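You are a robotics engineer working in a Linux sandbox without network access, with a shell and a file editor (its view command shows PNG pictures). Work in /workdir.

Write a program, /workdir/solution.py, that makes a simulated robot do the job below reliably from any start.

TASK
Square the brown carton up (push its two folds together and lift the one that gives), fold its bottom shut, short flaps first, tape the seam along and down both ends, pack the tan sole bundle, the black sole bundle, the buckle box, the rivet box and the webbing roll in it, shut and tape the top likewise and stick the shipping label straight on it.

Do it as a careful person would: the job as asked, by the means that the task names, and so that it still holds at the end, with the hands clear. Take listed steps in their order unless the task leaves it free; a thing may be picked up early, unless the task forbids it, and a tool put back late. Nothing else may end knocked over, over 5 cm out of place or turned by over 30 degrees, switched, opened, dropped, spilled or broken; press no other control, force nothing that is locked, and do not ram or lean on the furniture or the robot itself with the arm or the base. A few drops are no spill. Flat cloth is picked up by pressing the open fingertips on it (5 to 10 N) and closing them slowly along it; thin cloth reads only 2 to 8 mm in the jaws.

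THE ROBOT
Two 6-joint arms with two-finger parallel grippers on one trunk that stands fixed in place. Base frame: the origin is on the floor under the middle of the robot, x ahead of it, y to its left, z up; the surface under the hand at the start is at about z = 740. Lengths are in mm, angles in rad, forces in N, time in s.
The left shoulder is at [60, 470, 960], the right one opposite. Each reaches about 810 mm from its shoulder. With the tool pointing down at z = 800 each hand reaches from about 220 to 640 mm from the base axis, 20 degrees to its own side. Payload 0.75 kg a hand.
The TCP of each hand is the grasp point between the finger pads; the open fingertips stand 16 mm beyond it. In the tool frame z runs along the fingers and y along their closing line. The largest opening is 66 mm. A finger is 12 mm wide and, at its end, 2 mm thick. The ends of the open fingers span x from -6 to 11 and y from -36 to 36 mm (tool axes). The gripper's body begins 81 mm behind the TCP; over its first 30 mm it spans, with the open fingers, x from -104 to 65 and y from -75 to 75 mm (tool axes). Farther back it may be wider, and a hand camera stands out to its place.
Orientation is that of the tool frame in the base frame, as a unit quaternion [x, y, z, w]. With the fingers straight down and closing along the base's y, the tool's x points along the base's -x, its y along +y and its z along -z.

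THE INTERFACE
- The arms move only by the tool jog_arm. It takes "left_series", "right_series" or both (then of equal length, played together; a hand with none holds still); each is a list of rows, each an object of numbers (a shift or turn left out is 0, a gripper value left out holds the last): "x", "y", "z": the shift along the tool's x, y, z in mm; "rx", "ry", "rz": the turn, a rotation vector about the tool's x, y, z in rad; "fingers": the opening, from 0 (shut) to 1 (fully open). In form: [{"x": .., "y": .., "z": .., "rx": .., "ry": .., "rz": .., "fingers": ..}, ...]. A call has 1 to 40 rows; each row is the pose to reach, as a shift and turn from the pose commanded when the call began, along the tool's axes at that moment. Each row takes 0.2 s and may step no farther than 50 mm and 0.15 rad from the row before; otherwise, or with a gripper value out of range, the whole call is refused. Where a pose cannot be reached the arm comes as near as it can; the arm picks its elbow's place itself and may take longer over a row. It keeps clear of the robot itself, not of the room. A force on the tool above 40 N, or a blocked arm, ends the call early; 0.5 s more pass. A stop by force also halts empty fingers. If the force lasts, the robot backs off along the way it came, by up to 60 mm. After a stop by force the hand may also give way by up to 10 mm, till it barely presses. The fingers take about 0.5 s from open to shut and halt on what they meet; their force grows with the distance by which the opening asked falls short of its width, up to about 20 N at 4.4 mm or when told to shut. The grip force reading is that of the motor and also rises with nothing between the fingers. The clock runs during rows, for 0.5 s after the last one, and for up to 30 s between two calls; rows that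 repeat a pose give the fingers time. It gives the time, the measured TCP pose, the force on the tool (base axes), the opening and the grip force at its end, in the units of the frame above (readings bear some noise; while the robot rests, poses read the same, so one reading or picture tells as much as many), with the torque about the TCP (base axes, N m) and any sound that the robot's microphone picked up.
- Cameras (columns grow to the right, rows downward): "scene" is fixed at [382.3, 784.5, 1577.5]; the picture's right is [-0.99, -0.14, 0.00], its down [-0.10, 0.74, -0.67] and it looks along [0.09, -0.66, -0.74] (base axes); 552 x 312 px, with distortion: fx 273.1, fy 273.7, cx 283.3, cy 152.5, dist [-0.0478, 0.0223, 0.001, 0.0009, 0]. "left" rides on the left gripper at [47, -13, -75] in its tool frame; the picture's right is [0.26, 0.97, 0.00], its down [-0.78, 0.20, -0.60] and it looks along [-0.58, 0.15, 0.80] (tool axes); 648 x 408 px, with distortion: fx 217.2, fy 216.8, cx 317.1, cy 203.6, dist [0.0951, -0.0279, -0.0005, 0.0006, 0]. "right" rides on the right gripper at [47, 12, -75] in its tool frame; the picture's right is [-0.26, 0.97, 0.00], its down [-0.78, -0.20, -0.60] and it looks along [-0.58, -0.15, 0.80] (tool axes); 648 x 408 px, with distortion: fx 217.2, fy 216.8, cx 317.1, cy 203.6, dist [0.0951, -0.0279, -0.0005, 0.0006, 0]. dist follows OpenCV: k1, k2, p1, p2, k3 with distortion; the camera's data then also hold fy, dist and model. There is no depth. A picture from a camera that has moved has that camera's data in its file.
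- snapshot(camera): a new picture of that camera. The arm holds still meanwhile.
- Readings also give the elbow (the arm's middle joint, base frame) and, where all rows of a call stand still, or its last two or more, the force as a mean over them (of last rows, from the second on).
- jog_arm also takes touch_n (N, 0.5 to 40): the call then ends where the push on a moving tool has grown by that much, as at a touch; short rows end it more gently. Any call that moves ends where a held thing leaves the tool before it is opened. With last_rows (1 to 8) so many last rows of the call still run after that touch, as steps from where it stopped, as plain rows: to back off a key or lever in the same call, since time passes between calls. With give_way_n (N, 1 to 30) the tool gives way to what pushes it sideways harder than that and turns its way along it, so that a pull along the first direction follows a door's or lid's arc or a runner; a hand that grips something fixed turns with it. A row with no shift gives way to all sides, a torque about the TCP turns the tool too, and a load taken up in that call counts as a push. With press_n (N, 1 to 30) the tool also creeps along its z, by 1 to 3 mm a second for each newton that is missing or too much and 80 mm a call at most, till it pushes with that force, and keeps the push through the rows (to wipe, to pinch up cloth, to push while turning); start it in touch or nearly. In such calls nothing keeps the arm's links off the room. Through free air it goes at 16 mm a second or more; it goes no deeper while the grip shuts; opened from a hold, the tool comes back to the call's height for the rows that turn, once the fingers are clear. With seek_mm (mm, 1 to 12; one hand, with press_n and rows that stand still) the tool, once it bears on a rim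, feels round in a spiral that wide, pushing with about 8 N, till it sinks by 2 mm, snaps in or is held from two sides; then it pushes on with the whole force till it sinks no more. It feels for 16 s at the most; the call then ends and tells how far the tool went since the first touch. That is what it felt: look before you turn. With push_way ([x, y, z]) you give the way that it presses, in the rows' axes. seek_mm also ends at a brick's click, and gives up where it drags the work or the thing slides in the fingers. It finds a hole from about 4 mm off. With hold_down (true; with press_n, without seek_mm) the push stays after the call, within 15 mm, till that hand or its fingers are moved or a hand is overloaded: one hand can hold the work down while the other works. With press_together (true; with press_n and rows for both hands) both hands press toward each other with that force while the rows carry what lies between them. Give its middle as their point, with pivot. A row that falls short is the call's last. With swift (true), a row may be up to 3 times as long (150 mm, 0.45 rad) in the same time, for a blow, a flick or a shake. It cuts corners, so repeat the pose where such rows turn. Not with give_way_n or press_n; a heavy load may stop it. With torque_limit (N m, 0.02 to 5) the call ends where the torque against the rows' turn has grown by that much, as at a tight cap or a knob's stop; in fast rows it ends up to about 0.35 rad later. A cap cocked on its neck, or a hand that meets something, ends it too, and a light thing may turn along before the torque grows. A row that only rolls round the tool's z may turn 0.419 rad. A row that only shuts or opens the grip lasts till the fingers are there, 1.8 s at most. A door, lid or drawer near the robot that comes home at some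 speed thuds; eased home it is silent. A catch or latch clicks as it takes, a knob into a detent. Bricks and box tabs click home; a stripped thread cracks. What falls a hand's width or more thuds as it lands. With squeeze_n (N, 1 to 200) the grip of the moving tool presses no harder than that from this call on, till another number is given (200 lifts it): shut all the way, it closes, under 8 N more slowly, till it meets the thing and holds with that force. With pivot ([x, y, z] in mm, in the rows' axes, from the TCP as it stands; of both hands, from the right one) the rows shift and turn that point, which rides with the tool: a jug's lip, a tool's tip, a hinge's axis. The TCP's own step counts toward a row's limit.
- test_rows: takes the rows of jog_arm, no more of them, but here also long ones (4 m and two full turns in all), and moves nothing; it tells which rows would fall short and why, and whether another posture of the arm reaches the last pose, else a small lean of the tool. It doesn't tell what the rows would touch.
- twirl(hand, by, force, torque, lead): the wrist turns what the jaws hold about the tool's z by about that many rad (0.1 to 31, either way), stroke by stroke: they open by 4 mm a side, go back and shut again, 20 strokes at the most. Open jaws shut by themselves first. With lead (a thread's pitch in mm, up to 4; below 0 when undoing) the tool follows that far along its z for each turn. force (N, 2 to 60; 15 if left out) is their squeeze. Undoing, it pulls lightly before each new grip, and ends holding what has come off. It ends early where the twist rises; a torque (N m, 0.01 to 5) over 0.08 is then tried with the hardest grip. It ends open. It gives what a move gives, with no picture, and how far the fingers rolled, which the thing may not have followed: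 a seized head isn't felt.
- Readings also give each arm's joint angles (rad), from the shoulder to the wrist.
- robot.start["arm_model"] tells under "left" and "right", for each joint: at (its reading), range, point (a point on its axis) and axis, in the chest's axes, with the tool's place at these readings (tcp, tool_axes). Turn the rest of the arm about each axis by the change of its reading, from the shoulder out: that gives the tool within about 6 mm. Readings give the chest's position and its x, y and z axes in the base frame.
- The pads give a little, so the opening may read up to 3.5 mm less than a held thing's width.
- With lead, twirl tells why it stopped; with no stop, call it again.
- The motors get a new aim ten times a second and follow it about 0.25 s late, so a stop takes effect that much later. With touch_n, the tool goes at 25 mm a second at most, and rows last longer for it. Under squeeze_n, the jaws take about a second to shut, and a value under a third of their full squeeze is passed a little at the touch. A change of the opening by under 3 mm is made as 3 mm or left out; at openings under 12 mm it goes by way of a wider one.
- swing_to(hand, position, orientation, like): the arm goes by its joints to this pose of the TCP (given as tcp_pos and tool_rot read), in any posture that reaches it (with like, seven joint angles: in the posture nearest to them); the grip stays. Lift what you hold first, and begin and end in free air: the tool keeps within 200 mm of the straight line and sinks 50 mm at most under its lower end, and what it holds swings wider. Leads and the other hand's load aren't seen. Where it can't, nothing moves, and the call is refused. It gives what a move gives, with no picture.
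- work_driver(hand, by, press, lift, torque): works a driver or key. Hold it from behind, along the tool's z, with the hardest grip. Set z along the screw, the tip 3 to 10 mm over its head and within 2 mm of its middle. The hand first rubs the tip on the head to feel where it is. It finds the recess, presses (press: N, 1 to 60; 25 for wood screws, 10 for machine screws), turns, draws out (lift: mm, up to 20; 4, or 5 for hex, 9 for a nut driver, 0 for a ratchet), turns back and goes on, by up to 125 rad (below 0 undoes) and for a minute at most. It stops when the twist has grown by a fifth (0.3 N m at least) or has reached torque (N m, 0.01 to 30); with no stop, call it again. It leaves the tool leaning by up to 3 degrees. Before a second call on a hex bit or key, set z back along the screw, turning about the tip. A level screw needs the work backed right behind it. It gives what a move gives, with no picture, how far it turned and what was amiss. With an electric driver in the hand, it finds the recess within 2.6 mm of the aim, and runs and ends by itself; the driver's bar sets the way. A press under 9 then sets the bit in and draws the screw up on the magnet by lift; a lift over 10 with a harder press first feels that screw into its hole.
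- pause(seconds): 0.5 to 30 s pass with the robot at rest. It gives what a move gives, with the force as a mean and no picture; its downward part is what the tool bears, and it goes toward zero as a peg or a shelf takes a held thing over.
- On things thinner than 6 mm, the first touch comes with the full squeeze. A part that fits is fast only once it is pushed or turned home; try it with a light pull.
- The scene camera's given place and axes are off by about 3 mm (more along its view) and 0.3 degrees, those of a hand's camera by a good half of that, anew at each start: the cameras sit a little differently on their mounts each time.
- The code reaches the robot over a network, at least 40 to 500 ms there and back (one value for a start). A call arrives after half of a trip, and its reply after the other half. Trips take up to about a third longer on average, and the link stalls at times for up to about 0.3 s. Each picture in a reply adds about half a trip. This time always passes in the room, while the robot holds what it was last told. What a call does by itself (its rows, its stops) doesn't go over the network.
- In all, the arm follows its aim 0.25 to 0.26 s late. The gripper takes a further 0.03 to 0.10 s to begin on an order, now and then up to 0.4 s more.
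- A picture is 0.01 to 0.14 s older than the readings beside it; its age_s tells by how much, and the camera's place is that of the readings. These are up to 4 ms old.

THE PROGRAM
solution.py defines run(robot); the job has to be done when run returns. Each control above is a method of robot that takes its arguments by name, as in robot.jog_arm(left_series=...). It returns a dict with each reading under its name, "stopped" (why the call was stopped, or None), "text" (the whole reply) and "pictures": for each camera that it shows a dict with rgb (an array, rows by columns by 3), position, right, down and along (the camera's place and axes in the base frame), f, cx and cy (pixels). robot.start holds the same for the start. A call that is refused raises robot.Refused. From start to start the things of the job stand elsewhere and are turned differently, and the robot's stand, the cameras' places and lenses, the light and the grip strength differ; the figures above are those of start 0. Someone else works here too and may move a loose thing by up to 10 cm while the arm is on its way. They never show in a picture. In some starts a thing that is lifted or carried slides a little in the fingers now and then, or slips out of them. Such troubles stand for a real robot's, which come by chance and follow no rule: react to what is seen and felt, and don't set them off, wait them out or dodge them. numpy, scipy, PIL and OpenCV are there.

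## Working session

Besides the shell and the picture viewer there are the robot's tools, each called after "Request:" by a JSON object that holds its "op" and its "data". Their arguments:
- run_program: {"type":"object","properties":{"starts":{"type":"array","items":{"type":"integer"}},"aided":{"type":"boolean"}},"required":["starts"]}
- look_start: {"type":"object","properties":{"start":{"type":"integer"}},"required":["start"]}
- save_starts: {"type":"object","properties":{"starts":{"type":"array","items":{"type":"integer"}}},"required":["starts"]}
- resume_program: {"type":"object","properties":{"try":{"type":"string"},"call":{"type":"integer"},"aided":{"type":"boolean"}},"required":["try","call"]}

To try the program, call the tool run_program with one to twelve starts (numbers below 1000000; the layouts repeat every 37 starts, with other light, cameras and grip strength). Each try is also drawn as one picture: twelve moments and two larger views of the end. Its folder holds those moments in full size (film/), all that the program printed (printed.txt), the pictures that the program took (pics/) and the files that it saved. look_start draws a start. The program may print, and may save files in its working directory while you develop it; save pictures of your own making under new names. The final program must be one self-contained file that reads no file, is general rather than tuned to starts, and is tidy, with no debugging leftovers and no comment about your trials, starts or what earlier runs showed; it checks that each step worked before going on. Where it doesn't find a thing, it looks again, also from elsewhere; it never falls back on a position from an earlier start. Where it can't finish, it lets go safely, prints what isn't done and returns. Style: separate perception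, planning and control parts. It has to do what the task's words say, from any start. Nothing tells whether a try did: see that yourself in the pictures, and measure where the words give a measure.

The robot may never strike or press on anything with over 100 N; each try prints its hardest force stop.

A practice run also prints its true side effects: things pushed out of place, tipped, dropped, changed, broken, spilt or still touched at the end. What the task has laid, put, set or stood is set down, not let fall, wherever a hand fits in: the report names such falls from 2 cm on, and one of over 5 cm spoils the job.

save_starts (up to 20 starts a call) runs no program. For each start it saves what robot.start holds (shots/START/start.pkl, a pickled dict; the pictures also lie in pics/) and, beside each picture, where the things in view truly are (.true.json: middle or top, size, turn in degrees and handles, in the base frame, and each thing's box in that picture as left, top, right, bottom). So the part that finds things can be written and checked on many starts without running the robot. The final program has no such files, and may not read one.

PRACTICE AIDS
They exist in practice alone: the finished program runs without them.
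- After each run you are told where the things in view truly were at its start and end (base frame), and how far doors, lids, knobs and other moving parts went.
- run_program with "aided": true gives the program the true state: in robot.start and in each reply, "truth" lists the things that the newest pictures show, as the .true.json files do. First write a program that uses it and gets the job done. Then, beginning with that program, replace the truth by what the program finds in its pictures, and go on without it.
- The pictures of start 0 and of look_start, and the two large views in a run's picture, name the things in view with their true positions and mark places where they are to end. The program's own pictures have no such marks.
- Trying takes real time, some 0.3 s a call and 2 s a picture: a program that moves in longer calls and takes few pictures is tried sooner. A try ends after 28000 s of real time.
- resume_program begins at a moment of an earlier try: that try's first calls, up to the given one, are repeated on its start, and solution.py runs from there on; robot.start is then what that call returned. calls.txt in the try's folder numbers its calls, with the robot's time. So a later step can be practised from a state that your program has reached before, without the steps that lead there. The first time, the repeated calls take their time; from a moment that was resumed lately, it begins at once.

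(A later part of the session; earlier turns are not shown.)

Request:
{"op": "run_program", "data": {"starts": [481,484,487,490,493,496,499,502,505,508,511,514]}}

```text
start 481: the program ran to its end; ended at 1453 s after 718 calls; force stops 0; side effects: none; picture: runs/102_start481/film.png
truly, at the start (base frame, mm): brown carton middle [406.0, 147.0, 742.0], turned -94.0 degrees; tan sole bundle middle [565.0, -374.0, 768.0], turned 83.0 degrees; brown carton inside top [362.0, 150.0, 823.0], turned -94.0 degrees; black sole bundle middle [580.0, -285.0, 768.0], turned 83.0 degrees; buckle box middle [411.0, -356.0, 767.0], turned 76.0 degrees; rivet box middle [424.0, -279.0, 765.0], turned 76.0 degrees; webbing roll middle [453.0, -200.0, 761.0], turned 80.0 degrees; shipping label middle [532.0, 503.0, 824.0], turned -92.0 degrees; brown carton back bottom flap middle [304.0, -6.0, 751.0], turned to 0.0 degrees (shut 90.0, open 0.0); brown carton back wall middle [395.0, -12.0, 751.0], turned to 178.0 degrees (shut 90.0, open 0.0); brown carton back top flap middle [486.0, -19.0, 751.0], turned to 0.0 degrees (shut 90.0, open 0.0); brown carton left bottom flap middle [321.0, 183.0, 748.0], turned to 0.0 degrees (shut 90.0, open 0.0); brown carton front bottom flap middle [315.0, 153.0, 742.0], turned to 0.0 degrees (shut 90.0, open 0.0); brown carton left wall middle [408.0, 177.0, 748.0], turned to 2.0 degrees (shut 90.0, open 0.0); sample board middle [514.0, -289.0, 744.0], turned 80.0 degrees; brown carton left top flap middle [496.0, 171.0, 748.0], turned to 0.0 degrees (shut 90.0, open 0.0)
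truly, at the end (base frame, mm): brown carton middle [442.0, -72.0, 792.0], turned -128.0 degrees; shipping label middle [345.0, 0.0, 845.0], turned -37.0 degrees; red tape gun middle [454.0, 357.0, 778.0], turned -2.0 degrees; tape and label board middle [465.0, 431.0, 744.0], turned -92.0 degrees; brown carton right top flap middle [334.0, -78.0, 839.0], turned to 90.0 degrees (shut 90.0, open 0.0); sample board middle [513.0, -291.0, 744.0], turned 81.0 degrees; label feeder middle [559.0, 502.0, 786.0], turned -92.0 degrees; brown carton right wall middle [309.0, -110.0, 792.0], turned to 90.0 degrees (shut 90.0, open 0.0); brown carton front top flap middle [410.0, -47.0, 843.0], turned to 90.3 degrees (shut 90.0, open 0.0); brown carton left top flap middle [421.0, 35.0, 839.0], turned to 90.0 degrees (shut 90.0, open 0.0); brown carton left wall middle [446.0, 67.0, 792.0], turned to 90.0 degrees (shut 90.0, open 0.0); brown carton back top flap middle [345.0, 4.0, 843.0], turned to 90.2 degrees (shut 90.0, open 0.0); brown carton back wall middle [313.0, 29.0, 792.0], turned to 90.0 degrees (shut 90.0, open 0.0)
truly, parts that move: brown carton back bottom flap turns from 90 (shut) to 0 (open) degrees: 0 at the start, -5.8 to 90.3 on the way, 90 at the end; brown carton back wall turns from 90 (shut) to 0 (open) degrees: 178 at the start, 45 to 178 on the way, 90 at the end; brown carton back top flap turns from 90 (shut) to 0 (open) degrees: 0 at the start, -76.7 to 90.3 on the way, 90.2 at the end; brown carton left bottom flap turns from 90 (shut) to 0 (open) degrees: 0 at the start, 0 to 137.3 on the way, 89.7 at the end; brown carton front bottom flap turns from 90 (shut) to 0 (open) degrees: 0 at the start, -0.9 to 90.3 on the way, 90 at the end; brown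 carton left wall turns from 90 (shut) to 0 (open) degrees: 2 at the start, 2 to 135 on the way, 90 at the end; brown carton left top flap turns from 90 (shut) to 0 (open) degrees: 0 at the start, 0 to 136.5 on the way, 90 at the end; brown carton front top flap turns from 90 (shut) to 0 (open) degrees: 0 at the start, -77.6 to 90.3 on the way, 90.3 at the end

start 484: the program ran to its end; ended at 1366 s after 728 calls; force stops 0; side effects: none; picture: runs/102_start484/film.png
truly, at the start (base frame, mm): tan sole bundle middle [402.0, -287.0, 768.0], turned -89.0 degrees; brown carton inside top [408.0, 59.0, 823.0], turned -99.0 degrees; black sole bundle middle [398.0, -377.0, 768.0], turned -89.0 degrees; buckle box middle [557.0, -286.0, 767.0], turned -96.0 degrees; rivet box middle [554.0, -364.0, 765.0], turned -96.0 degrees; webbing roll middle [535.0, -446.0, 761.0], turned -92.0 degrees; shipping label middle [525.0, 410.0, 824.0], turned -90.0 degrees; brown carton left bottom flap middle [370.0, 96.0, 748.0], turned to 0.0 degrees (shut 90.0, open 0.0); brown carton front bottom flap middle [362.0, 66.0, 742.0], turned to 0.0 degrees (shut 90.0, open 0.0); brown carton left wall middle [457.0, 82.0, 748.0], turned to 2.0 degrees (shut 90.0, open 0.0); red tape gun middle [453.0, 261.0, 778.0], turned 0.0 degrees; brown carton back bottom flap middle [337.0, -91.0, 751.0], turned to 0.0 degrees (shut 90.0, open 0.0); brown carton left top flap middle [543.0, 68.0, 748.0], turned to 0.0 degrees (shut 90.0, open 0.0); brown carton front top flap middle [542.0, 38.0, 742.0], turned to 0.0 degrees (shut 90.0, open 0.0); brown carton back wall middle [427.0, -106.0, 751.0], turned to 178.0 degrees (shut 90.0, open 0.0); tape and label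 board middle [460.0, 335.0, 744.0], turned -90.0 degrees
truly, at the end (base frame, mm): brown carton middle [451.0, -78.0, 792.0], turned -135.0 degrees; shipping label middle [360.0, 2.0, 845.0], turned -45.0 degrees; red tape gun middle [454.0, 261.0, 778.0], turned 0.0 degrees; tape and label board middle [460.0, 335.0, 744.0], turned -90.0 degrees; sample board middle [464.0, -365.0, 744.0], turned -92.0 degrees; label feeder middle [551.0, 410.0, 786.0], turned -90.0 degrees; brown carton right top flap middle [342.0, -72.0, 839.0], turned to 90.0 degrees (shut 90.0, open 0.0); brown carton right wall middle [313.0, -101.0, 792.0], turned to 89.4 degrees (shut 90.0, open 0.0); brown carton front top flap middle [422.0, -50.0, 843.0], turned to 90.3 degrees (shut 90.0, open 0.0); brown carton left top flap middle [442.0, 29.0, 839.0], turned to 90.0 degrees (shut 90.0, open 0.0); brown carton back top flap middle [362.0, 7.0, 843.0], turned to 90.2 degrees (shut 90.0, open 0.0); brown carton back wall middle [333.0, 36.0, 792.0], turned to 90.6 degrees (shut 90.0, open 0.0); brown carton left wall middle [470.0, 58.0, 792.0], turned to 89.4 degrees (shut 90.0, open 0.0)
truly, parts that move: brown carton left bottom flap turns from 90 (shut) to 0 (open) degrees: 0 at the start, 0 to 132.4 on the way, 89.7 at the end; brown carton front bottom flap turns from 90 (shut) to 0 (open) degrees: 0 at the start, -1.2 to 90.3 on the way, 90 at the end; brown carton left wall turns from 90 (shut) to 0 (open) degrees: 2 at the start, 2 to 135 on the way, 89.4 at the end; brown carton back bottom flap turns from 90 (shut) to 0 (open) degrees: 0 at the start, -6 to 90.3 on the way, 90 at the end; brown carton left top flap turns from 90 (shut) to 0 (open) degrees: 0 at the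 start, 0 to 136.1 on the way, 90 at the end; brown carton front top flap turns from 90 (shut) to 0 (open) degrees: 0 at the start, -76.7 to 90.3 on the way, 90.3 at the end; brown carton back wall turns from 90 (shut) to 0 (open) degrees: 178 at the start, 45 to 178 on the way, 90.6 at the end; brown carton back top flap turns from 90 (shut) to 0 (open) degrees: 0 at the start, -78 to 90.3 on the way, 90.2 at the end

start 487: the program ran to its end; ended at 1359 s after 753 calls; force stops 0; side effects: none; picture: runs/102_start487/film.png
truly, at the start (base frame, mm): brown carton middle [353.0, 75.0, 742.0], turned -21.0 degrees; tan sole bundle middle [392.0, -234.0, 768.0], turned -91.0 degrees; brown carton inside top [337.0, 33.0, 823.0], turned -21.0 degrees; black sole bundle middle [387.0, -324.0, 768.0], turned -91.0 degrees; buckle box middle [548.0, -236.0, 767.0], turned -98.0 degrees; rivet box middle [543.0, -314.0, 765.0], turned -98.0 degrees; webbing roll middle [523.0, -396.0, 761.0], turned -94.0 degrees; shipping label middle [494.0, 456.0, 824.0], turned -92.0 degrees; brown carton left wall middle [325.0, 85.0, 748.0], turned to 2.0 degrees (shut 90.0, open 0.0); brown carton left bottom flap middle [294.0, 4.0, 748.0], turned to 0.0 degrees (shut 90.0, open 0.0); brown carton front bottom flap middle [320.0, -11.0, 742.0], turned to 0.0 degrees (shut 90.0, open 0.0); brown carton left top flap middle [356.0, 167.0, 748.0], turned to 0.0 degrees (shut 90.0, open 0.0); brown carton front top flap middle [386.0, 160.0, 742.0], turned to 0.0 degrees (shut 90.0, open 0.0); sample board middle [453.0, -313.0, 744.0], turned -94.0 degrees; brown carton back bottom flap middle [470.0, -68.0, 751.0], turned to 0.0 degrees (shut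 90.0, open 0.0); brown carton back wall middle [502.0, 18.0, 751.0], turned to 178.0 degrees (shut 90.0, open 0.0)
truly, at the end (base frame, mm): brown carton middle [447.0, -70.0, 792.0], turned -126.0 degrees; shipping label middle [347.0, -3.0, 845.0], turned -36.0 degrees; red tape gun middle [422.0, 313.0, 778.0], turned -1.0 degrees; tape and label board middle [427.0, 384.0, 744.0], turned -92.0 degrees; sample board middle [453.0, -313.0, 744.0], turned -94.0 degrees; label feeder middle [520.0, 455.0, 786.0], turned -92.0 degrees; brown carton right top flap middle [339.0, -80.0, 839.0], turned to 90.0 degrees (shut 90.0, open 0.0); brown carton right wall middle [315.0, -113.0, 792.0], turned to 89.8 degrees (shut 90.0, open 0.0); brown carton front top flap middle [414.0, -46.0, 843.0], turned to 90.3 degrees (shut 90.0, open 0.0); brown carton left top flap middle [422.0, 35.0, 839.0], turned to 90.0 degrees (shut 90.0, open 0.0); brown carton left wall middle [446.0, 68.0, 792.0], turned to 89.8 degrees (shut 90.0, open 0.0); brown carton back top flap middle [347.0, 2.0, 843.0], turned to 90.2 degrees (shut 90.0, open 0.0); brown carton back wall middle [314.0, 25.0, 792.0], turned to 90.2 degrees (shut 90.0, open 0.0)
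truly, parts that move: brown carton left wall turns from 90 (shut) to 0 (open) degrees: 2 at the start, 2 to 135 on the way, 89.8 at the end; brown carton left bottom flap turns from 90 (shut) to 0 (open) degrees: 0 at the start, 0 to 135.4 on the way, 89.8 at the end; brown carton front bottom flap turns from 90 (shut) to 0 (open) degrees: 0 at the start, -1.3 to 90.3 on the way, 90.1 at the end; brown carton left top flap turns from 90 (shut) to 0 (open) degrees: 0 at the start, 0 to 135.6 on the way, 90 at the end; brown carton front top flap turns from 90 (shut) to 0 (open) degrees: 0 at the start, -73.8 to 90.3 on the way, 90.3 at the end; brown carton back bottom flap turns from 90 (shut) to 0 (open) degrees: 0 at the start, -6.2 to 90.3 on the way, 90 at the end; brown carton back wall turns from 90 (shut) to 0 (open) degrees: 178 at the start, 45 to 178 on the way, 90.2 at the end; brown carton back top flap turns from 90 (shut) to 0 (open) degrees: 0 at the start, -77.5 to 90.3 on the way, 90.2 at the end

start 490: the program ran to its end; ended at 1496 s after 836 calls; force stops 0; side effects: none; picture: runs/102_start490/film.png
truly, at the start (base frame, mm): tan sole bundle middle [438.0, -178.0, 768.0], turned -95.0 degrees; brown carton inside top [455.0, 167.0, 823.0], turned -100.0 degrees; black sole bundle middle [426.0, -267.0, 768.0], turned -95.0 degrees; buckle box middle [592.0, -191.0, 767.0], turned -102.0 degrees; rivet box middle [582.0, -268.0, 765.0], turned -102.0 degrees; webbing roll middle [556.0, -348.0, 761.0], turned -98.0 degrees; shipping label middle [525.0, 510.0, 824.0], turned -90.0 degrees; brown carton left bottom flap middle [418.0, 204.0, 748.0], turned to 0.0 degrees (shut 90.0, open 0.0); brown carton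 front bottom flap middle [409.0, 174.0, 742.0], turned to 0.0 degrees (shut 90.0, open 0.0); brown carton back bottom flap middle [383.0, 17.0, 751.0], turned to 0.0 degrees (shut 90.0, open 0.0); brown carton left wall middle [504.0, 189.0, 748.0], turned to 2.0 degrees (shut 90.0, open 0.0); red tape gun middle [454.0, 360.0, 778.0], turned 0.0 degrees; brown carton back wall middle [473.0, 2.0, 751.0], turned to 178.0 degrees (shut 90.0, open 0.0); brown carton left top flap middle [591.0, 174.0, 748.0], turned to 0.0 degrees (shut 90.0, open 0.0); brown carton front top flap middle [589.0, 144.0, 742.0], turned to 0.0 degrees (shut 90.0, open 0.0); tape and label board middle [460.0, 435.0, 744.0], turned -90.0 degrees
truly, at the end (base frame, mm): brown carton middle [462.0, -36.0, 792.0], turned -124.0 degrees; shipping label middle [361.0, 30.0, 845.0], turned -34.0 degrees; red tape gun middle [455.0, 360.0, 778.0], turned 0.0 degrees; tape and label board middle [460.0, 435.0, 744.0], turned -90.0 degrees; sample board middle [492.0, -262.0, 744.0], turned -98.0 degrees; label feeder middle [551.0, 510.0, 786.0], turned -90.0 degrees; brown carton left top flap middle [434.0, 70.0, 839.0], turned to 90.0 degrees (shut 90.0, open 0.0); brown carton right top flap middle [356.0, -49.0, 839.0], turned to 90.0 degrees (shut 90.0, open 0.0); brown carton right wall middle [332.0, -82.0, 792.0], turned to 90.8 degrees (shut 90.0, open 0.0); brown carton left wall middle [457.0, 104.0, 792.0], turned to 90.8 degrees (shut 90.0, open 0.0); brown carton back top flap middle [361.0, 35.0, 843.0], turned to 90.2 degrees (shut 90.0, open 0.0); brown carton back wall middle [328.0, 58.0, 792.0], turned to 89.2 degrees (shut 90.0, open 0.0); brown carton front top flap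 middle [428.0, -13.0, 843.0], turned to 90.3 degrees (shut 90.0, open 0.0)
truly, parts that move: brown carton left bottom flap turns from 90 (shut) to 0 (open) degrees: 0 at the start, 0 to 133.8 on the way, 89.7 at the end; brown carton front bottom flap turns from 90 (shut) to 0 (open) degrees: 0 at the start, -0.7 to 90.3 on the way, 90.1 at the end; brown carton back bottom flap turns from 90 (shut) to 0 (open) degrees: 0 at the start, -6.8 to 90.3 on the way, 90 at the end; brown carton left wall turns from 90 (shut) to 0 (open) degrees: 2 at the start, 2 to 135 on the way, 90.8 at the end; brown carton back wall turns from 90 (shut) to 0 (open) degrees: 178 at the start, 45 to 178 on the way, 89.2 at the end; brown carton left top flap turns from 90 (shut) to 0 (open) degrees: 0 at the start, 0 to 134.4 on the way, 90 at the end; brown carton front top flap turns from 90 (shut) to 0 (open) degrees: 0 at the start, -75.9 to 90.3 on the way, 90.3 at the end; brown carton right bottom flap turns from 90 (shut) to 0 (open) degrees: -0 at the start, -0 to 130.5 on the way, 89.7 at the end
Trouble: a move was stopped: stopped in row 8 (left hand): the held thing left the tool; the commanded pose is now the measured one

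start 493: the program ran to its end; ended at 1634 s after 937 calls; force stops 0; side effects: none; picture: runs/102_start493/film.png
truly, at the start (base frame, mm): tan sole bundle middle [370.0, -340.0, 768.0], turned -66.0 degrees; brown carton inside top [363.0, 58.0, 823.0], turned -92.0 degrees; black sole bundle middle [403.0, -425.0, 768.0], turned -66.0 degrees; buckle box middle [512.0, -278.0, 767.0], turned -73.0 degrees; rivet box middle [540.0, -351.0, 765.0], turned -73.0 degrees; webbing roll middle [556.0, -434.0, 761.0], turned -69.0 degrees; shipping label middle [493.0, 410.0, 824.0], turned -88.0 degrees; brown carton left bottom flap middle [321.0, 90.0, 748.0], turned to 0.0 degrees (shut 90.0, open 0.0); brown carton front bottom flap middle [316.0, 60.0, 742.0], turned to 0.0 degrees (shut 90.0, open 0.0); brown carton left wall middle [409.0, 87.0, 748.0], turned to 2.0 degrees (shut 90.0, open 0.0); brown carton back bottom flap middle [311.0, -100.0, 751.0], turned to 0.0 degrees (shut 90.0, open 0.0); brown carton left top flap middle [496.0, 84.0, 748.0], turned to 0.0 degrees (shut 90.0, open 0.0); brown carton back wall middle [402.0, -103.0, 751.0], turned to 178.0 degrees (shut 90.0, open 0.0); brown carton front top flap middle [499.0, 54.0, 742.0], turned to 0.0 degrees (shut 90.0, open 0.0); brown carton back top flap middle [493.0, -106.0, 751.0], turned to 0.0 degrees (shut 90.0, open 0.0); red tape gun middle [426.0, 258.0, 778.0], turned 2.0 degrees
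truly, at the end (base frame, mm): brown carton middle [454.0, -71.0, 792.0], turned -127.0 degrees; shipping label middle [357.0, -4.0, 845.0], turned -38.0 degrees; red tape gun middle [429.0, 257.0, 778.0], turned 2.0 degrees; tape and label board middle [430.0, 333.0, 744.0], turned -88.0 degrees; label feeder middle [519.0, 411.0, 786.0], turned -88.0 degrees; sample board middle [458.0, -388.0, 744.0], turned -69.0 degrees; brown carton right top flap middle [346.0, -78.0, 839.0], turned to 90.0 degrees (shut 90.0, open 0.0); brown carton right wall middle [321.0, -111.0, 792.0], turned to 89.9 degrees (shut 90.0, open 0.0); brown carton front top flap middle [422.0, -46.0, 843.0], turned to 90.3 degrees (shut 90.0, open 0.0); brown carton left top flap middle [432.0, 35.0, 839.0], turned to 90.0 degrees (shut 90.0, open 0.0); brown carton left wall middle [456.0, 68.0, 792.0], turned to 89.9 degrees (shut 90.0, open 0.0); brown carton back top flap middle [356.0, 3.0, 843.0], turned to 90.2 degrees (shut 90.0, open 0.0); brown carton back wall middle [324.0, 28.0, 792.0], turned to 90.1 degrees (shut 90.0, open 0.0)
truly, parts that move: brown carton left bottom flap turns from 90 (shut) to 0 (open) degrees: 0 at the start, 0 to 130 on the way, 89.8 at the end; brown carton front bottom flap turns from 90 (shut) to 0 (open) degrees: 0 at the start, -1.3 to 90.3 on the way, 90.1 at the end; brown carton left wall turns from 90 (shut) to 0 (open) degrees: 2 at the start, 2 to 135 on the way, 89.9 at the end; brown carton back bottom flap turns from 90 (shut) to 0 (open) degrees: 0 at the start, -5.1 to 90.3 on the way, 90 at the end; brown carton left top flap turns from 90 (shut) to 0 (open) degrees: 0 at the start, 0 to 136 on the way, 90 at the end; brown carton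 back wall turns from 90 (shut) to 0 (open) degrees: 178 at the start, 45 to 178 on the way, 90.1 at the end; brown carton front top flap turns from 90 (shut) to 0 (open) degrees: 0 at the start, -75.9 to 90.3 on the way, 90.3 at the end; brown carton back top flap turns from 90 (shut) to 0 (open) degrees: 0 at the start, -80 to 90.3 on the way, 90.2 at the end
Trouble: a move was stopped: stopped in row 4 (right hand): the held thing left the tool; the commanded pose is now the measured one
Trouble: a move was stopped: stopped in row 8 (right hand): the held thing left the tool; the commanded pose is now the measured one

start 496: the program ran to its end; ended at 1432 s after 719 calls; force stops 0; side effects: none; picture: runs/102_start496/film.png
truly, at the start (base frame, mm): brown carton middle [433.0, 100.0, 742.0], turned -83.0 degrees; tan sole bundle middle [352.0, -251.0, 768.0], turned -78.0 degrees; brown carton inside top [388.0, 94.0, 823.0], turned -83.0 degrees; black sole bundle middle [367.0, -340.0, 768.0], turned -78.0 degrees; buckle box middle [504.0, -218.0, 767.0], turned -85.0 degrees; rivet box middle [517.0, -295.0, 765.0], turned -85.0 degrees; webbing roll middle [516.0, -379.0, 761.0], turned -81.0 degrees; shipping label middle [495.0, 457.0, 824.0], turned -90.0 degrees; brown carton back bottom flap middle [361.0, -70.0, 751.0], turned to 0.0 degrees (shut 90.0, open 0.0); sample board middle [429.0, -315.0, 744.0], turned -81.0 degrees; brown carton back wall middle [451.0, -59.0, 751.0], turned to 178.0 degrees (shut 90.0, open 0.0); brown carton left bottom flap middle [342.0, 119.0, 748.0], turned to 0.0 degrees (shut 90.0, open 0.0); brown carton front bottom flap middle [342.0, 89.0, 742.0], turned to 0.0 degrees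 (shut 90.0, open 0.0); brown carton back top flap middle [542.0, -49.0, 751.0], turned to 0.0 degrees (shut 90.0, open 0.0); brown carton left wall middle [429.0, 129.0, 748.0], turned to 2.0 degrees (shut 90.0, open 0.0); brown carton left top flap middle [516.0, 140.0, 748.0], turned to 0.0 degrees (shut 90.0, open 0.0)
truly, at the end (base frame, mm): brown carton middle [448.0, -84.0, 792.0], turned -135.0 degrees; shipping label middle [362.0, 3.0, 845.0], turned -45.0 degrees; red tape gun middle [428.0, 310.0, 778.0], turned 1.0 degrees; tape and label board middle [429.0, 383.0, 744.0], turned -90.0 degrees; sample board middle [429.0, -315.0, 744.0], turned -81.0 degrees; label feeder middle [521.0, 457.0, 786.0], turned -90.0 degrees; brown carton right top flap middle [339.0, -76.0, 839.0], turned to 90.0 degrees (shut 90.0, open 0.0); brown carton right wall middle [311.0, -105.0, 792.0], turned to 89.8 degrees (shut 90.0, open 0.0); brown carton front top flap middle [419.0, -55.0, 843.0], turned to 90.3 degrees (shut 90.0, open 0.0); brown carton left top flap middle [441.0, 24.0, 839.0], turned to 90.0 degrees (shut 90.0, open 0.0); brown carton back top flap middle [361.0, 3.0, 843.0], turned to 90.2 degrees (shut 90.0, open 0.0); brown carton back wall middle [332.0, 32.0, 792.0], turned to 90.2 degrees (shut 90.0, open 0.0)
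truly, parts that move: brown carton back bottom flap turns from 90 (shut) to 0 (open) degrees: 0 at the start, -5.3 to 90.3 on the way, 90 at the end; brown carton back wall turns from 90 (shut) to 0 (open) degrees: 178 at the start, 45 to 178 on the way, 90.2 at the end; brown carton left bottom flap turns from 90 (shut) to 0 (open) degrees: 0 at the start, 0 to 132.8 on the way, 89.8 at the end; brown carton front bottom flap turns from 90 (shut) to 0 (open) degrees: 0 at the start, -0.4 to 90.3 on the way, 90.1 at the end; brown carton back top flap turns from 90 (shut) to 0 (open) degrees: 0 at the start, -75.4 to 90.3 on the way, 90.2 at the end; brown carton left wall turns from 90 (shut) to 0 (open) degrees: 2 at the start, 2 to 135 on the way, 89.8 at the end; brown carton left top flap turns from 90 (shut) to 0 (open) degrees: 0 at the start, 0 to 135.3 on the way, 90 at the end; brown carton right bottom flap turns from 90 (shut) to 0 (open) degrees: -0 at the start, -0 to 139.9 on the way, 89.7 at the end

start 499: the program ran to its end; ended at 1365 s after 718 calls; force stops 0; side effects: none; picture: runs/102_start499/film.png
truly, at the start (base frame, mm): tan sole bundle middle [514.0, -185.0, 768.0], turned -93.0 degrees; brown carton inside top [461.0, 152.0, 823.0], turned -100.0 degrees; black sole bundle middle [504.0, -275.0, 768.0], turned -93.0 degrees; buckle box middle [669.0, -195.0, 767.0], turned -100.0 degrees; rivet box middle [660.0, -272.0, 765.0], turned -100.0 degrees; webbing roll middle [636.0, -353.0, 761.0], turned -96.0 degrees; shipping label middle [625.0, 510.0, 824.0], turned -90.0 degrees; brown carton front bottom flap middle [415.0, 160.0, 742.0], turned to 0.0 degrees (shut 90.0, open 0.0); brown carton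 left bottom flap middle [424.0, 189.0, 748.0], turned to 0.0 degrees (shut 90.0, open 0.0); brown carton back bottom flap middle [387.0, 3.0, 751.0], turned to 0.0 degrees (shut 90.0, open 0.0); brown carton left wall middle [510.0, 174.0, 748.0], turned to 2.0 degrees (shut 90.0, open 0.0); brown carton back wall middle [477.0, -13.0, 751.0], turned to 178.0 degrees (shut 90.0, open 0.0); brown carton left top flap middle [596.0, 159.0, 748.0], turned to 0.0 degrees (shut 90.0, open 0.0); brown carton front top flap middle [595.0, 129.0, 742.0], turned to 0.0 degrees (shut 90.0, open 0.0); brown carton back top flap middle [567.0, -28.0, 751.0], turned to 0.0 degrees (shut 90.0, open 0.0); red tape gun middle [554.0, 360.0, 778.0], turned 0.0 degrees
truly, at the end (base frame, mm): brown carton middle [479.0, -71.0, 792.0], turned -129.0 degrees; shipping label middle [381.0, 2.0, 845.0], turned -38.0 degrees; brown carton right top flap middle [371.0, -75.0, 839.0], turned to 90.0 degrees (shut 90.0, open 0.0); brown carton right wall middle [346.0, -107.0, 792.0], turned to 90.1 degrees (shut 90.0, open 0.0); red tape gun middle [555.0, 363.0, 778.0], turned 1.0 degrees; tape and label board middle [560.0, 435.0, 744.0], turned -90.0 degrees; sample board middle [566.0, -276.0, 744.0], turned -93.0 degrees; brown carton front top flap middle [447.0, -45.0, 843.0], turned to 90.3 degrees (shut 90.0, open 0.0); brown carton left top flap middle [460.0, 36.0, 839.0], turned to 90.0 degrees (shut 90.0, open 0.0); brown carton back top flap middle [383.0, 6.0, 843.0], turned to 90.2 degrees (shut 90.0, open 0.0); brown carton back wall middle [351.0, 32.0, 792.0], turned to 89.9 degrees (shut 90.0, open 0.0); brown carton left wall middle [485.0, 68.0, 792.0], turned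 to 90.1 degrees (shut 90.0, open 0.0)
truly, parts that move: brown carton front bottom flap turns from 90 (shut) to 0 (open) degrees: 0 at the start, -0.2 to 90.3 on the way, 90.1 at the end; brown carton left bottom flap turns from 90 (shut) to 0 (open) degrees: 0 at the start, 0 to 135.8 on the way, 89.7 at the end; brown carton back bottom flap turns from 90 (shut) to 0 (open) degrees: 0 at the start, -5.4 to 90.3 on the way, 90.1 at the end; brown carton left wall turns from 90 (shut) to 0 (open) degrees: 2 at the start, 2 to 135 on the way, 90.1 at the end; brown carton back wall turns from 90 (shut) to 0 (open) degrees: 178 at the start, 45 to 178 on the way, 89.9 at the end; brown carton left top flap turns from 90 (shut) to 0 (open) degrees: 0 at the start, -0.5 to 135 on the way, 90 at the end; brown carton front top flap turns from 90 (shut) to 0 (open) degrees: 0 at the start, -72.8 to 90.3 on the way, 90.3 at the end; brown carton back top flap turns from 90 (shut) to 0 (open) degrees: 0 at the start, -79.8 to 90.3 on the way, 90.2 at the end

start 502: the program ran to its end; ended at 1495 s after 797 calls; force stops 0; side effects: none; picture: runs/102_start502/film.png
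truly, at the start (base frame, mm): tan sole bundle middle [424.0, -239.0, 768.0], turned -78.0 degrees; brown carton inside top [344.0, 131.0, 823.0], turned -94.0 degrees; black sole bundle middle [439.0, -328.0, 768.0], turned -78.0 degrees; buckle box middle [576.0, -206.0, 767.0], turned -85.0 degrees; rivet box middle [588.0, -283.0, 765.0], turned -85.0 degrees; webbing roll middle [587.0, -367.0, 761.0], turned -81.0 degrees; shipping label middle [526.0, 506.0, 824.0], turned -89.0 degrees; brown carton left bottom flap middle [304.0, 164.0, 748.0], turned to 0.0 degrees (shut 90.0, open 0.0); brown carton left wall middle [391.0, 158.0, 748.0], turned to 2.0 degrees (shut 90.0, open 0.0); brown carton front bottom flap middle [298.0, 134.0, 742.0], turned to 0.0 degrees (shut 90.0, open 0.0); brown carton left top flap middle [478.0, 151.0, 748.0], turned to 0.0 degrees (shut 90.0, open 0.0); brown carton back bottom flap middle [287.0, -26.0, 751.0], turned to 0.0 degrees (shut 90.0, open 0.0); brown carton front top flap middle [480.0, 121.0, 742.0], turned to 0.0 degrees (shut 90.0, open 0.0); brown carton back wall middle [378.0, -32.0, 751.0], turned to 178.0 degrees (shut 90.0, open 0.0); brown carton back top flap middle [469.0, -38.0, 751.0], turned to 0.0 degrees (shut 90.0, open 0.0); red tape gun middle [456.0, 355.0, 778.0], turned 1.0 degrees
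truly, at the end (base frame, mm): brown carton middle [448.0, -65.0, 792.0], turned -125.0 degrees; shipping label middle [345.0, 1.0, 845.0], turned -34.0 degrees; red tape gun middle [461.0, 359.0, 778.0], turned 2.0 degrees; tape and label board middle [462.0, 430.0, 744.0], turned -89.0 degrees; sample board middle [500.0, -303.0, 744.0], turned -81.0 degrees; brown carton right top flap middle [340.0, -77.0, 839.0], turned to 90.0 degrees (shut 90.0, open 0.0); label feeder middle [552.0, 506.0, 786.0], turned -89.0 degrees; brown carton right wall middle [317.0, -110.0, 792.0], turned to 89.7 degrees (shut 90.0, open 0.0); brown carton front top flap middle [415.0, -41.0, 843.0], turned to 90.3 degrees (shut 90.0, open 0.0); brown carton left top flap middle [422.0, 40.0, 839.0], turned to 90.0 degrees (shut 90.0, open 0.0); brown carton left wall middle [445.0, 74.0, 792.0], turned to 89.7 degrees (shut 90.0, open 0.0); brown carton back top flap middle [347.0, 5.0, 843.0], turned to 90.2 degrees (shut 90.0, open 0.0); brown carton back wall middle [313.0, 28.0, 792.0], turned to 90.3 degrees (shut 90.0, open 0.0)
truly, parts that move: brown carton left bottom flap turns from 90 (shut) to 0 (open) degrees: 0 at the start, 0 to 133.6 on the way, 89.7 at the end; brown carton left wall turns from 90 (shut) to 0 (open) degrees: 2 at the start, 2 to 135 on the way, 89.7 at the end; brown carton front bottom flap turns from 90 (shut) to 0 (open) degrees: 0 at the start, -1.3 to 90.3 on the way, 90.1 at the end; brown carton left top flap turns from 90 (shut) to 0 (open) degrees: 0 at the start, 0 to 134.4 on the way, 90 at the end; brown carton back bottom flap turns from 90 (shut) to 0 (open) degrees: 0 at the start, -5.6 to 90.3 on the way, 90 at the end; brown carton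 front top flap turns from 90 (shut) to 0 (open) degrees: 0 at the start, -76.5 to 90.3 on the way, 90.3 at the end; brown carton back wall turns from 90 (shut) to 0 (open) degrees: 178 at the start, 45 to 178 on the way, 90.3 at the end; brown carton back top flap turns from 90 (shut) to 0 (open) degrees: 0 at the start, -78.1 to 90.3 on the way, 90.2 at the end

start 505: the program ran to its end; ended at 1271 s after 733 calls; force stops 0; side effects: none; picture: runs/102_start505/film.png
truly, at the start (base frame, mm): brown carton middle [454.0, 26.0, 742.0], turned -87.0 degrees; tan sole bundle middle [475.0, -300.0, 768.0], turned -83.0 degrees; brown carton inside top [409.0, 24.0, 823.0], turned -87.0 degrees; black sole bundle middle [481.0, -390.0, 768.0], turned -83.0 degrees; buckle box middle [629.0, -282.0, 767.0], turned -90.0 degrees; rivet box middle [634.0, -360.0, 765.0], turned -90.0 degrees; webbing roll middle [625.0, -444.0, 761.0], turned -86.0 degrees; shipping label middle [575.0, 410.0, 824.0], turned -90.0 degrees; brown carton left bottom flap middle [365.0, 52.0, 748.0], turned to 0.0 degrees (shut 90.0, open 0.0); brown carton front bottom flap middle [363.0, 22.0, 742.0], turned to 0.0 degrees (shut 90.0, open 0.0); brown carton left wall middle [453.0, 56.0, 748.0], turned to 2.0 degrees (shut 90.0, open 0.0); brown carton back bottom flap middle [370.0, -138.0, 751.0], turned to 0.0 degrees (shut 90.0, open 0.0); brown carton left top flap middle [540.0, 60.0, 748.0], turned to 0.0 degrees (shut 90.0, open 0.0); brown carton back wall middle [461.0, -134.0, 751.0], turned to 178.0 degrees (shut 90.0, open 0.0); brown carton front top flap middle [545.0, 30.0, 742.0], turned to 0.0 degrees (shut 90.0, open 0.0); brown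 carton back top flap middle [552.0, -130.0, 751.0], turned to 0.0 degrees (shut 90.0, open 0.0)
truly, at the end (base frame, mm): brown carton middle [445.0, -77.0, 792.0], turned -137.0 degrees; shipping label middle [357.0, 4.0, 845.0], turned -47.0 degrees; tape and label board middle [510.0, 335.0, 744.0], turned -90.0 degrees; red tape gun middle [511.0, 262.0, 778.0], turned 0.0 degrees; brown carton right top flap middle [337.0, -67.0, 839.0], turned to 90.0 degrees (shut 90.0, open 0.0); sample board middle [544.0, -371.0, 744.0], turned -86.0 degrees; brown carton right wall middle [307.0, -95.0, 792.0], turned to 90.0 degrees (shut 90.0, open 0.0); label feeder middle [601.0, 410.0, 786.0], turned -90.0 degrees; brown carton front top flap middle [417.0, -48.0, 843.0], turned to 90.2 degrees (shut 90.0, open 0.0); brown carton back top flap middle [361.0, 12.0, 843.0], turned to 90.2 degrees (shut 90.0, open 0.0); brown carton left top flap middle [440.0, 31.0, 839.0], turned to 90.0 degrees (shut 90.0, open 0.0); brown carton back wall middle [333.0, 42.0, 792.0], turned to 90.0 degrees (shut 90.0, open 0.0); brown carton left wall middle [470.0, 59.0, 792.0], turned to 90.0 degrees (shut 90.0, open 0.0)
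truly, parts that move: brown carton left bottom flap turns from 90 (shut) to 0 (open) degrees: 0 at the start, 0 to 130 on the way, 89.7 at the end; brown carton front bottom flap turns from 90 (shut) to 0 (open) degrees: 0 at the start, -0.9 to 90.3 on the way, 90 at the end; brown carton left wall turns from 90 (shut) to 0 (open) degrees: 2 at the start, 2 to 135 on the way, 90 at the end; brown carton back bottom flap turns from 90 (shut) to 0 (open) degrees: 0 at the start, -5.3 to 90.3 on the way, 90 at the end; brown carton left top flap turns from 90 (shut) to 0 (open) degrees: 0 at the start, 0 to 135.2 on the way, 90 at the end; brown carton back wall turns from 90 (shut) to 0 (open) degrees: 178 at the start, 45 to 178 on the way, 90 at the end; brown carton front top flap turns from 90 (shut) to 0 (open) degrees: 0 at the start, -76 to 90.3 on the way, 90.2 at the end; brown carton back top flap turns from 90 (shut) to 0 (open) degrees: 0 at the start, -75.4 to 90.3 on the way, 90.2 at the end

start 508: the program ran to its end; ended at 1426 s after 719 calls; force stops 0; side effects: none; picture: runs/102_start508/film.png
truly, at the start (base frame, mm): brown carton middle [471.0, 93.0, 742.0], turned -93.0 degrees; tan sole bundle middle [479.0, -243.0, 768.0], turned -95.0 degrees; brown carton inside top [427.0, 96.0, 823.0], turned -93.0 degrees; black sole bundle middle [466.0, -332.0, 768.0], turned -95.0 degrees; buckle box middle [633.0, -257.0, 767.0], turned -102.0 degrees; rivet box middle [623.0, -334.0, 765.0], turned -102.0 degrees; webbing roll middle [596.0, -414.0, 761.0], turned -98.0 degrees; shipping label middle [595.0, 449.0, 824.0], turned -96.0 degrees; brown carton left bottom flap middle [386.0, 128.0, 748.0], turned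 to 0.0 degrees (shut 90.0, open 0.0); brown carton front bottom flap middle [380.0, 98.0, 742.0], turned to 0.0 degrees (shut 90.0, open 0.0); brown carton left wall middle [473.0, 123.0, 748.0], turned to 2.0 degrees (shut 90.0, open 0.0); brown carton back bottom flap middle [372.0, -62.0, 751.0], turned to 0.0 degrees (shut 90.0, open 0.0); brown carton right bottom flap middle [375.0, -92.0, 745.0], turned to -0.0 degrees (shut 90.0, open 0.0); brown carton left top flap middle [560.0, 119.0, 748.0], turned to 0.0 degrees (shut 90.0, open 0.0); brown carton back wall middle [463.0, -66.0, 751.0], turned to 178.0 degrees (shut 90.0, open 0.0); red tape gun middle [509.0, 307.0, 778.0], turned -6.0 degrees
truly, at the end (base frame, mm): brown carton middle [446.0, -72.0, 792.0], turned -128.0 degrees; shipping label middle [348.0, 2.0, 845.0], turned -38.0 degrees; red tape gun middle [511.0, 311.0, 778.0], turned -5.0 degrees; tape and label board middle [523.0, 381.0, 744.0], turned -96.0 degrees; brown carton right top flap middle [337.0, -78.0, 839.0], turned to 90.0 degrees (shut 90.0, open 0.0); sample board middle [533.0, -327.0, 744.0], turned -98.0 degrees; brown carton right wall middle [312.0, -110.0, 792.0], turned to 89.5 degrees (shut 90.0, open 0.0); brown carton front top flap middle [414.0, -47.0, 843.0], turned to 90.3 degrees (shut 90.0, open 0.0); label feeder middle [621.0, 447.0, 786.0], turned -96.0 degrees; brown carton left top flap middle [425.0, 34.0, 839.0], turned to 90.0 degrees (shut 90.0, open 0.0); brown carton left wall middle [450.0, 66.0, 792.0], turned to 89.5 degrees (shut 90.0, open 0.0); brown carton back top flap middle [348.0, 3.0, 843.0], turned to 90.2 degrees (shut 90.0, open 0.0); brown carton back wall middle [316.0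, 28.0, 792.0], turned to 90.5 degrees (shut 90.0, open 0.0)
truly, parts that move: brown carton left bottom flap turns from 90 (shut) to 0 (open) degrees: 0 at the start, 0 to 132.9 on the way, 89.7 at the end; brown carton front bottom flap turns from 90 (shut) to 0 (open) degrees: 0 at the start, -1.7 to 90.3 on the way, 90.1 at the end; brown carton left wall turns from 90 (shut) to 0 (open) degrees: 2 at the start, 2 to 135 on the way, 89.5 at the end; brown carton back bottom flap turns from 90 (shut) to 0 (open) degrees: 0 at the start, -5.6 to 90.3 on the way, 90 at the end; brown carton right bottom flap turns from 90 (shut) to 0 (open) degrees: -0 at the start, -0 to 138.1 on the way, 89.7 at the end; brown carton left top flap turns from 90 (shut) to 0 (open) degrees: 0 at the start, 0 to 135.6 on the way, 90 at the end; brown carton back wall turns from 90 (shut) to 0 (open) degrees: 178 at the start, 45 to 178 on the way, 90.5 at the end; brown carton right wall turns from 90 (shut) to 0 (open) degrees: 2 at the start, 2 to 92.5 on the way, 89.5 at the end

start 511: the program ran to its end; ended at 1374 s after 736 calls; force stops 0; side effects: none; picture: runs/102_start511/film.png
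truly, at the start (base frame, mm): tan sole bundle middle [404.0, -336.0, 768.0], turned -91.0 degrees; brown carton inside top [366.0, 6.0, 823.0], turned -86.0 degrees; black sole bundle middle [398.0, -426.0, 768.0], turned -91.0 degrees; buckle box middle [559.0, -338.0, 767.0], turned -98.0 degrees; rivet box middle [554.0, -416.0, 765.0], turned -98.0 degrees; webbing roll middle [533.0, -498.0, 761.0], turned -94.0 degrees; shipping label middle [525.0, 360.0, 824.0], turned -90.0 degrees; brown carton left bottom flap middle [321.0, 33.0, 748.0], turned to 0.0 degrees (shut 90.0, open 0.0); brown carton front bottom flap middle [320.0, 2.0, 742.0], turned to 0.0 degrees (shut 90.0, open 0.0); brown carton left wall middle [409.0, 39.0, 748.0], turned to 2.0 degrees (shut 90.0, open 0.0); brown carton back bottom flap middle [331.0, -157.0, 751.0], turned to 0.0 degrees (shut 90.0, open 0.0); red tape gun middle [454.0, 210.0, 778.0], turned 0.0 degrees; brown carton left top flap middle [496.0, 45.0, 748.0], turned to 0.0 degrees (shut 90.0, open 0.0); brown carton back wall middle [422.0, -151.0, 751.0], turned to 178.0 degrees (shut 90.0, open 0.0); sample board middle [464.0, -415.0, 744.0], turned -94.0 degrees; brown carton front top flap middle [502.0, 15.0, 742.0], turned to 0.0 degrees (shut 90.0, open 0.0)
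truly, at the end (base frame, mm): brown carton middle [450.0, -100.0, 792.0], turned -134.0 degrees; shipping label middle [362.0, -20.0, 845.0], turned -44.0 degrees; sample board middle [464.0, -415.0, 744.0], turned -94.0 degrees; label feeder middle [551.0, 360.0, 786.0], turned -90.0 degrees; tape and label board middle [460.0, 285.0, 744.0], turned -90.0 degrees; red tape gun middle [454.0, 211.0, 778.0], turned 0.0 degrees; brown carton right top flap middle [342.0, -95.0, 839.0], turned to 90.0 degrees (shut 90.0, open 0.0); brown carton right wall middle [314.0, -125.0, 792.0], turned to 90.0 degrees (shut 90.0, open 0.0); brown carton front top flap middle [421.0, -72.0, 843.0], turned to 90.3 degrees (shut 90.0, open 0.0); brown carton back top flap middle [361.0, -15.0, 843.0], turned to 90.2 degrees (shut 90.0, open 0.0); brown carton left top flap middle [440.0, 8.0, 839.0], turned to 90.0 degrees (shut 90.0, open 0.0)
truly, parts that move: brown carton left bottom flap turns from 90 (shut) to 0 (open) degrees: 0 at the start, 0 to 130.6 on the way, 89.8 at the end; brown carton front bottom flap turns from 90 (shut) to 0 (open) degrees: 0 at the start, -0.7 to 90.3 on the way, 90 at the end; brown carton left wall turns from 90 (shut) to 0 (open) degrees: 2 at the start, 2 to 135 on the way, 90 at the end; brown carton back bottom flap turns from 90 (shut) to 0 (open) degrees: 0 at the start, -5.5 to 90.3 on the way, 90 at the end; brown carton left top flap turns from 90 (shut) to 0 (open) degrees: 0 at the start, 0 to 135.2 on the way, 90 at the end; brown carton back wall turns from 90 (shut) to 0 (open) degrees: 178 at the start, 45 to 178 on the way, 90 at the end; brown carton front top flap turns from 90 (shut) to 0 (open) degrees: 0 at the start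, -75.4 to 90.3 on the way, 90.3 at the end; brown carton back top flap turns from 90 (shut) to 0 (open) degrees: 0 at the start, -74.9 to 90.3 on the way, 90.2 at the end

start 514: the program ran to its end; ended at 1543 s after 767 calls; force stops 0; side effects: none; picture: runs/102_start514/film.png
truly, at the start (base frame, mm): tan sole bundle middle [408.0, -193.0, 768.0], turned -87.0 degrees; brown carton inside top [354.0, 138.0, 823.0], turned -96.0 degrees; black sole bundle middle [409.0, -283.0, 768.0], turned -87.0 degrees; buckle box middle [563.0, -184.0, 767.0], turned -94.0 degrees; rivet box middle [564.0, -262.0, 765.0], turned -94.0 degrees; webbing roll middle [549.0, -345.0, 761.0], turned -90.0 degrees; shipping label middle [549.0, 515.0, 824.0], turned -85.0 degrees; brown carton left bottom flap middle [315.0, 173.0, 748.0], turned to 0.0 degrees (shut 90.0, open 0.0); brown carton front bottom flap middle [308.0, 143.0, 742.0], turned to 0.0 degrees (shut 90.0, open 0.0); brown carton left wall middle [402.0, 164.0, 748.0], turned to 2.0 degrees (shut 90.0, open 0.0); brown carton back bottom flap middle [291.0, -16.0, 751.0], turned to 0.0 degrees (shut 90.0, open 0.0); brown carton back wall middle [382.0, -25.0, 751.0], turned to 178.0 degrees (shut 90.0, open 0.0); brown carton left top flap middle [489.0, 154.0, 748.0], turned to 0.0 degrees (shut 90.0, open 0.0); brown carton front top flap middle [489.0, 124.0, 742.0], turned to 0.0 degrees (shut 90.0, open 0.0); brown carton back top flap middle [472.0, -35.0, 751.0], turned to 0.0 degrees (shut 90.0, open 0.0); red tape gun middle [490.0, 360.0, 778.0], turned 5.0 degrees
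truly, at the end (base frame, mm): brown carton middle [441.0, -50.0, 792.0], turned -123.0 degrees; shipping label middle [341.0, 12.0, 845.0], turned -33.0 degrees; red tape gun middle [491.0, 365.0, 778.0], turned 6.0 degrees; tape and label board middle [490.0, 435.0, 744.0], turned -85.0 degrees; sample board middle [474.0, -267.0, 744.0], turned -90.0 degrees; brown carton right top flap middle [333.0, -66.0, 839.0], turned to 90.0 degrees (shut 90.0, open 0.0); brown carton right wall middle [311.0, -100.0, 792.0], turned to 89.3 degrees (shut 90.0, open 0.0); label feeder middle [575.0, 517.0, 786.0], turned -85.0 degrees; brown carton left top flap middle [411.0, 53.0, 839.0], turned to 90.0 degrees (shut 90.0, open 0.0); brown carton left wall middle [433.0, 87.0, 792.0], turned to 89.3 degrees (shut 90.0, open 0.0); brown carton back top flap middle [337.0, 15.0, 843.0], turned to 90.2 degrees (shut 90.0, open 0.0); brown carton front top flap middle [407.0, -28.0, 843.0], turned to 90.3 degrees (shut 90.0, open 0.0); brown carton back wall middle [303.0, 38.0, 792.0], turned to 90.7 degrees (shut 90.0, open 0.0)
truly, parts that move: brown carton left bottom flap turns from 90 (shut) to 0 (open) degrees: 0 at the start, -1.7 to 132.8 on the way, 89.8 at the end; brown carton front bottom flap turns from 90 (shut) to 0 (open) degrees: 0 at the start, -7 to 90.3 on the way, 90.1 at the end; brown carton left wall turns from 90 (shut) to 0 (open) degrees: 2 at the start, 2 to 135 on the way, 89.3 at the end; brown carton back bottom flap turns from 90 (shut) to 0 (open) degrees: 0 at the start, -7.1 to 90.3 on the way, 90 at the end; brown carton back wall turns from 90 (shut) to 0 (open) degrees: 178 at the start, 45 to 178 on the way, 90.7 at the end; brown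 carton left top flap turns from 90 (shut) to 0 (open) degrees: 0 at the start, 0 to 134.1 on the way, 90 at the end; brown carton front top flap turns from 90 (shut) to 0 (open) degrees: 0 at the start, -74.5 to 90.3 on the way, 90.3 at the end; brown carton back top flap turns from 90 (shut) to 0 (open) degrees: 0 at the start, -78.6 to 90.3 on the way, 90.2 at the end
```

```bash
cd /workdir && cmp solution.py keep/final_102.py && echo same && cat endviews.py midviews.py && for r in runs/102_*; do echo "$r: $(cat $r/printed.txt | tr '\n' '|' | cut -c1-300)"; done; python3 endviews.py v/e1.png 102_start481 102_start484 102_start487 102_start490 102_start493 102_start496; python3 endviews.py v/e2.png 102_start499 102_start502 102_start505 102_start508 102_start511 102_start514; ls -la v/e1.png v/e2.png
```

```text
same
"""endviews.py OUT RUN... : last left/right inspection pictures of each run, cropped round the carton"""
import sys,glob,json,cv2,numpy as np,os
def crop(f,P,half=170,size=320):
    m=json.load(open(f[:-4]+'.json')); im=cv2.imread(f)
    d=np.array(P)-m['position']; z=d@np.array(m['along']); u=m['cx']+m['f']*(d@np.array(m['right']))/z; v=m['cy']+m['f']*(d@np.array(m['down']))/z
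    r=half*m['f']/z; s=size/(2*r)
    return cv2.warpAffine(im,np.float32([[s,0,size/2-s*u],[0,s,size*0.4-s*v]]),(size,int(size*0.8)),flags=cv2.INTER_CUBIC)
def centre(f):
    im=cv2.imread(f); hsv=cv2.cvtColor(im,cv2.COLOR_BGR2HSV)
    m=((hsv[...,0]>6)&(hsv[...,0]<24)&(hsv[...,1]>60)&(hsv[...,2]>35)).astype(np.uint8)
    m=cv2.morphologyEx(m,cv2.MORPH_CLOSE,np.ones((5,5),np.uint8)); m=cv2.morphologyEx(m,cv2.MORPH_OPEN,np.ones((7,7),np.uint8))
    n,l,st,c=cv2.connectedComponentsWithStats(m); k=1+np.argmax(st[1:,4]); x,y,w,h=st[k,:4]
    s=min(300/w,240/h); u,v=x+w/2,y+h/2
    return cv2.warpAffine(im,np.float32([[s,0,160-s*u],[0,s,128-s*v]]),(320,256),flags=cv2.INTER_CUBIC)
if __name__=='__main__':
    ims=[]
    for run in sys.argv[2:]:
        for cam in ('left','right'):
            f=sorted(glob.glob(f'runs/{run}/pics/*_{cam}.png'),key=lambda p:int(os.path.basename(p).split('_')[0]))[-1]
            im=centre(f); cv2.putText(im,run[-3:]+' '+cam,(3,14),0,.5,(0,255,255),1); ims.append(im)
    cols=4; H,W=ims[0].shape[:2]; M=np.zeros(((len(ims)+cols-1)//cols*H,cols*W,3),np.uint8)
    for k,i in enumerate(ims): M[k//cols*H:k//cols*H+H,k%cols*W:k%cols*W+W]=i
    cv2.imwrite(sys.argv[1],M)
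"""midviews.py OUT RUN... : bottom seam (left, right) and the packed carton of each unaided run"""
import sys,glob,json,cv2,numpy as np,os
from endviews import centre
def seq(run):
    fs=sorted(glob.glob(f'runs/{run}/pics/*.png'),key=lambda p:int(os.path.basename(p).split('_')[0]))
    return [(int(os.path.basename(f).split('_')[0]),os.path.basename(f).split('_')[1][:-4],f,json.load(open(f[:-4]+'.json'))) for f in fs]
def pick(run):
    S=seq(run)
    # gun checks: right camera looking nearly level
    level=[i for i,s in enumerate(S) if s[1]=='right' and abs(s[3]['along'][2])<0.42 and s[0]>60]
    first=level[0]; last=level[-1]
    triples=[i for i in range(len(S)-2) if [s[1] for s in S[i:i+3]]==['left','right','scene'] and S[i+2][0]-S[i][0]==2]
    group=[i for i in level if S[i][0]-S[first][0]<150][-1]
    def orange(i):
        h=cv2.cvtColor(cv2.imread(S[i][2]),cv2.COLOR_BGR2HSV)[20:300,180:460]; b=(h[...,0]>8)&(h[...,0]<24)&(h[...,2]>110)&(h[...,1]>40)
        med=np.median(h[...,1][b]) if b.any() else 255
        return np.sum(b&(h[...,1]>med+45))
    t=max([i for i in triples if 250<S[i][0]<0.56*S[-1][0]],key=orange)
    top=[i for i in level if S[last][0]-S[i][0]<150][0]
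    # packing: right pictures looking steeply down, not followed by a scene picture
    alone=[i for i in range(t+3,top) if S[i][1]=='right' and S[i-1][1]=='scene' and S[i-2][1]=='right' and S[i-3][1]=='right' and S[i+1][1]!='scene']
    return S[t][2],S[t+1][2],S[alone[-1]][2]
ims=[]
for run in sys.argv[2:]:
    for f in pick(run):
        im=centre(f) if len(ims)%3<2 else cv2.resize(cv2.imread(f)[:300,130:505],(320,256))
        cv2.putText(im,run[-3:]+' '+os.path.basename(f)[:-4],(3,14),0,.5,(0,255,255),1); ims.append(cv2.resize(im,(260,208),interpolation=cv2.INTER_AREA))
cols=6; H,W=ims[0].shape[:2]; M=np.zeros(((len(ims)+cols-1)//cols*H,cols*W,3),np.uint8)
for k,i in enumerate(ims): M[k//cols*H:k//cols*H+H,k%cols*W:k%cols*W+W]=i
cv2.imwrite(sys.argv[1],M)
runs/102_start481: 
runs/102_start484: 
runs/102_start487: 
runs/102_start490: Trouble: a move was stopped: stopped in row 8 (left hand): the held thing left the tool; the commanded pose is now the measured one|
runs/102_start493: Trouble: a move was stopped: stopped in row 4 (right hand): the held thing left the tool; the commanded pose is now the measured one|Trouble: a move was stopped: stopped in row 8 (right hand): the held thing left the tool; the commanded pose is now the measured one|
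runs/102_start496: 
runs/102_start499: 
runs/102_start502: 
runs/102_start505: 
runs/102_start508: 
runs/102_start511: 
runs/102_start514: 
-rw-r--r-- 1 agent agent 1468461 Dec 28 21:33 v/e1.png
-rw-r--r-- 1 agent agent 1462288 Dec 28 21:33 v/e2.png
```

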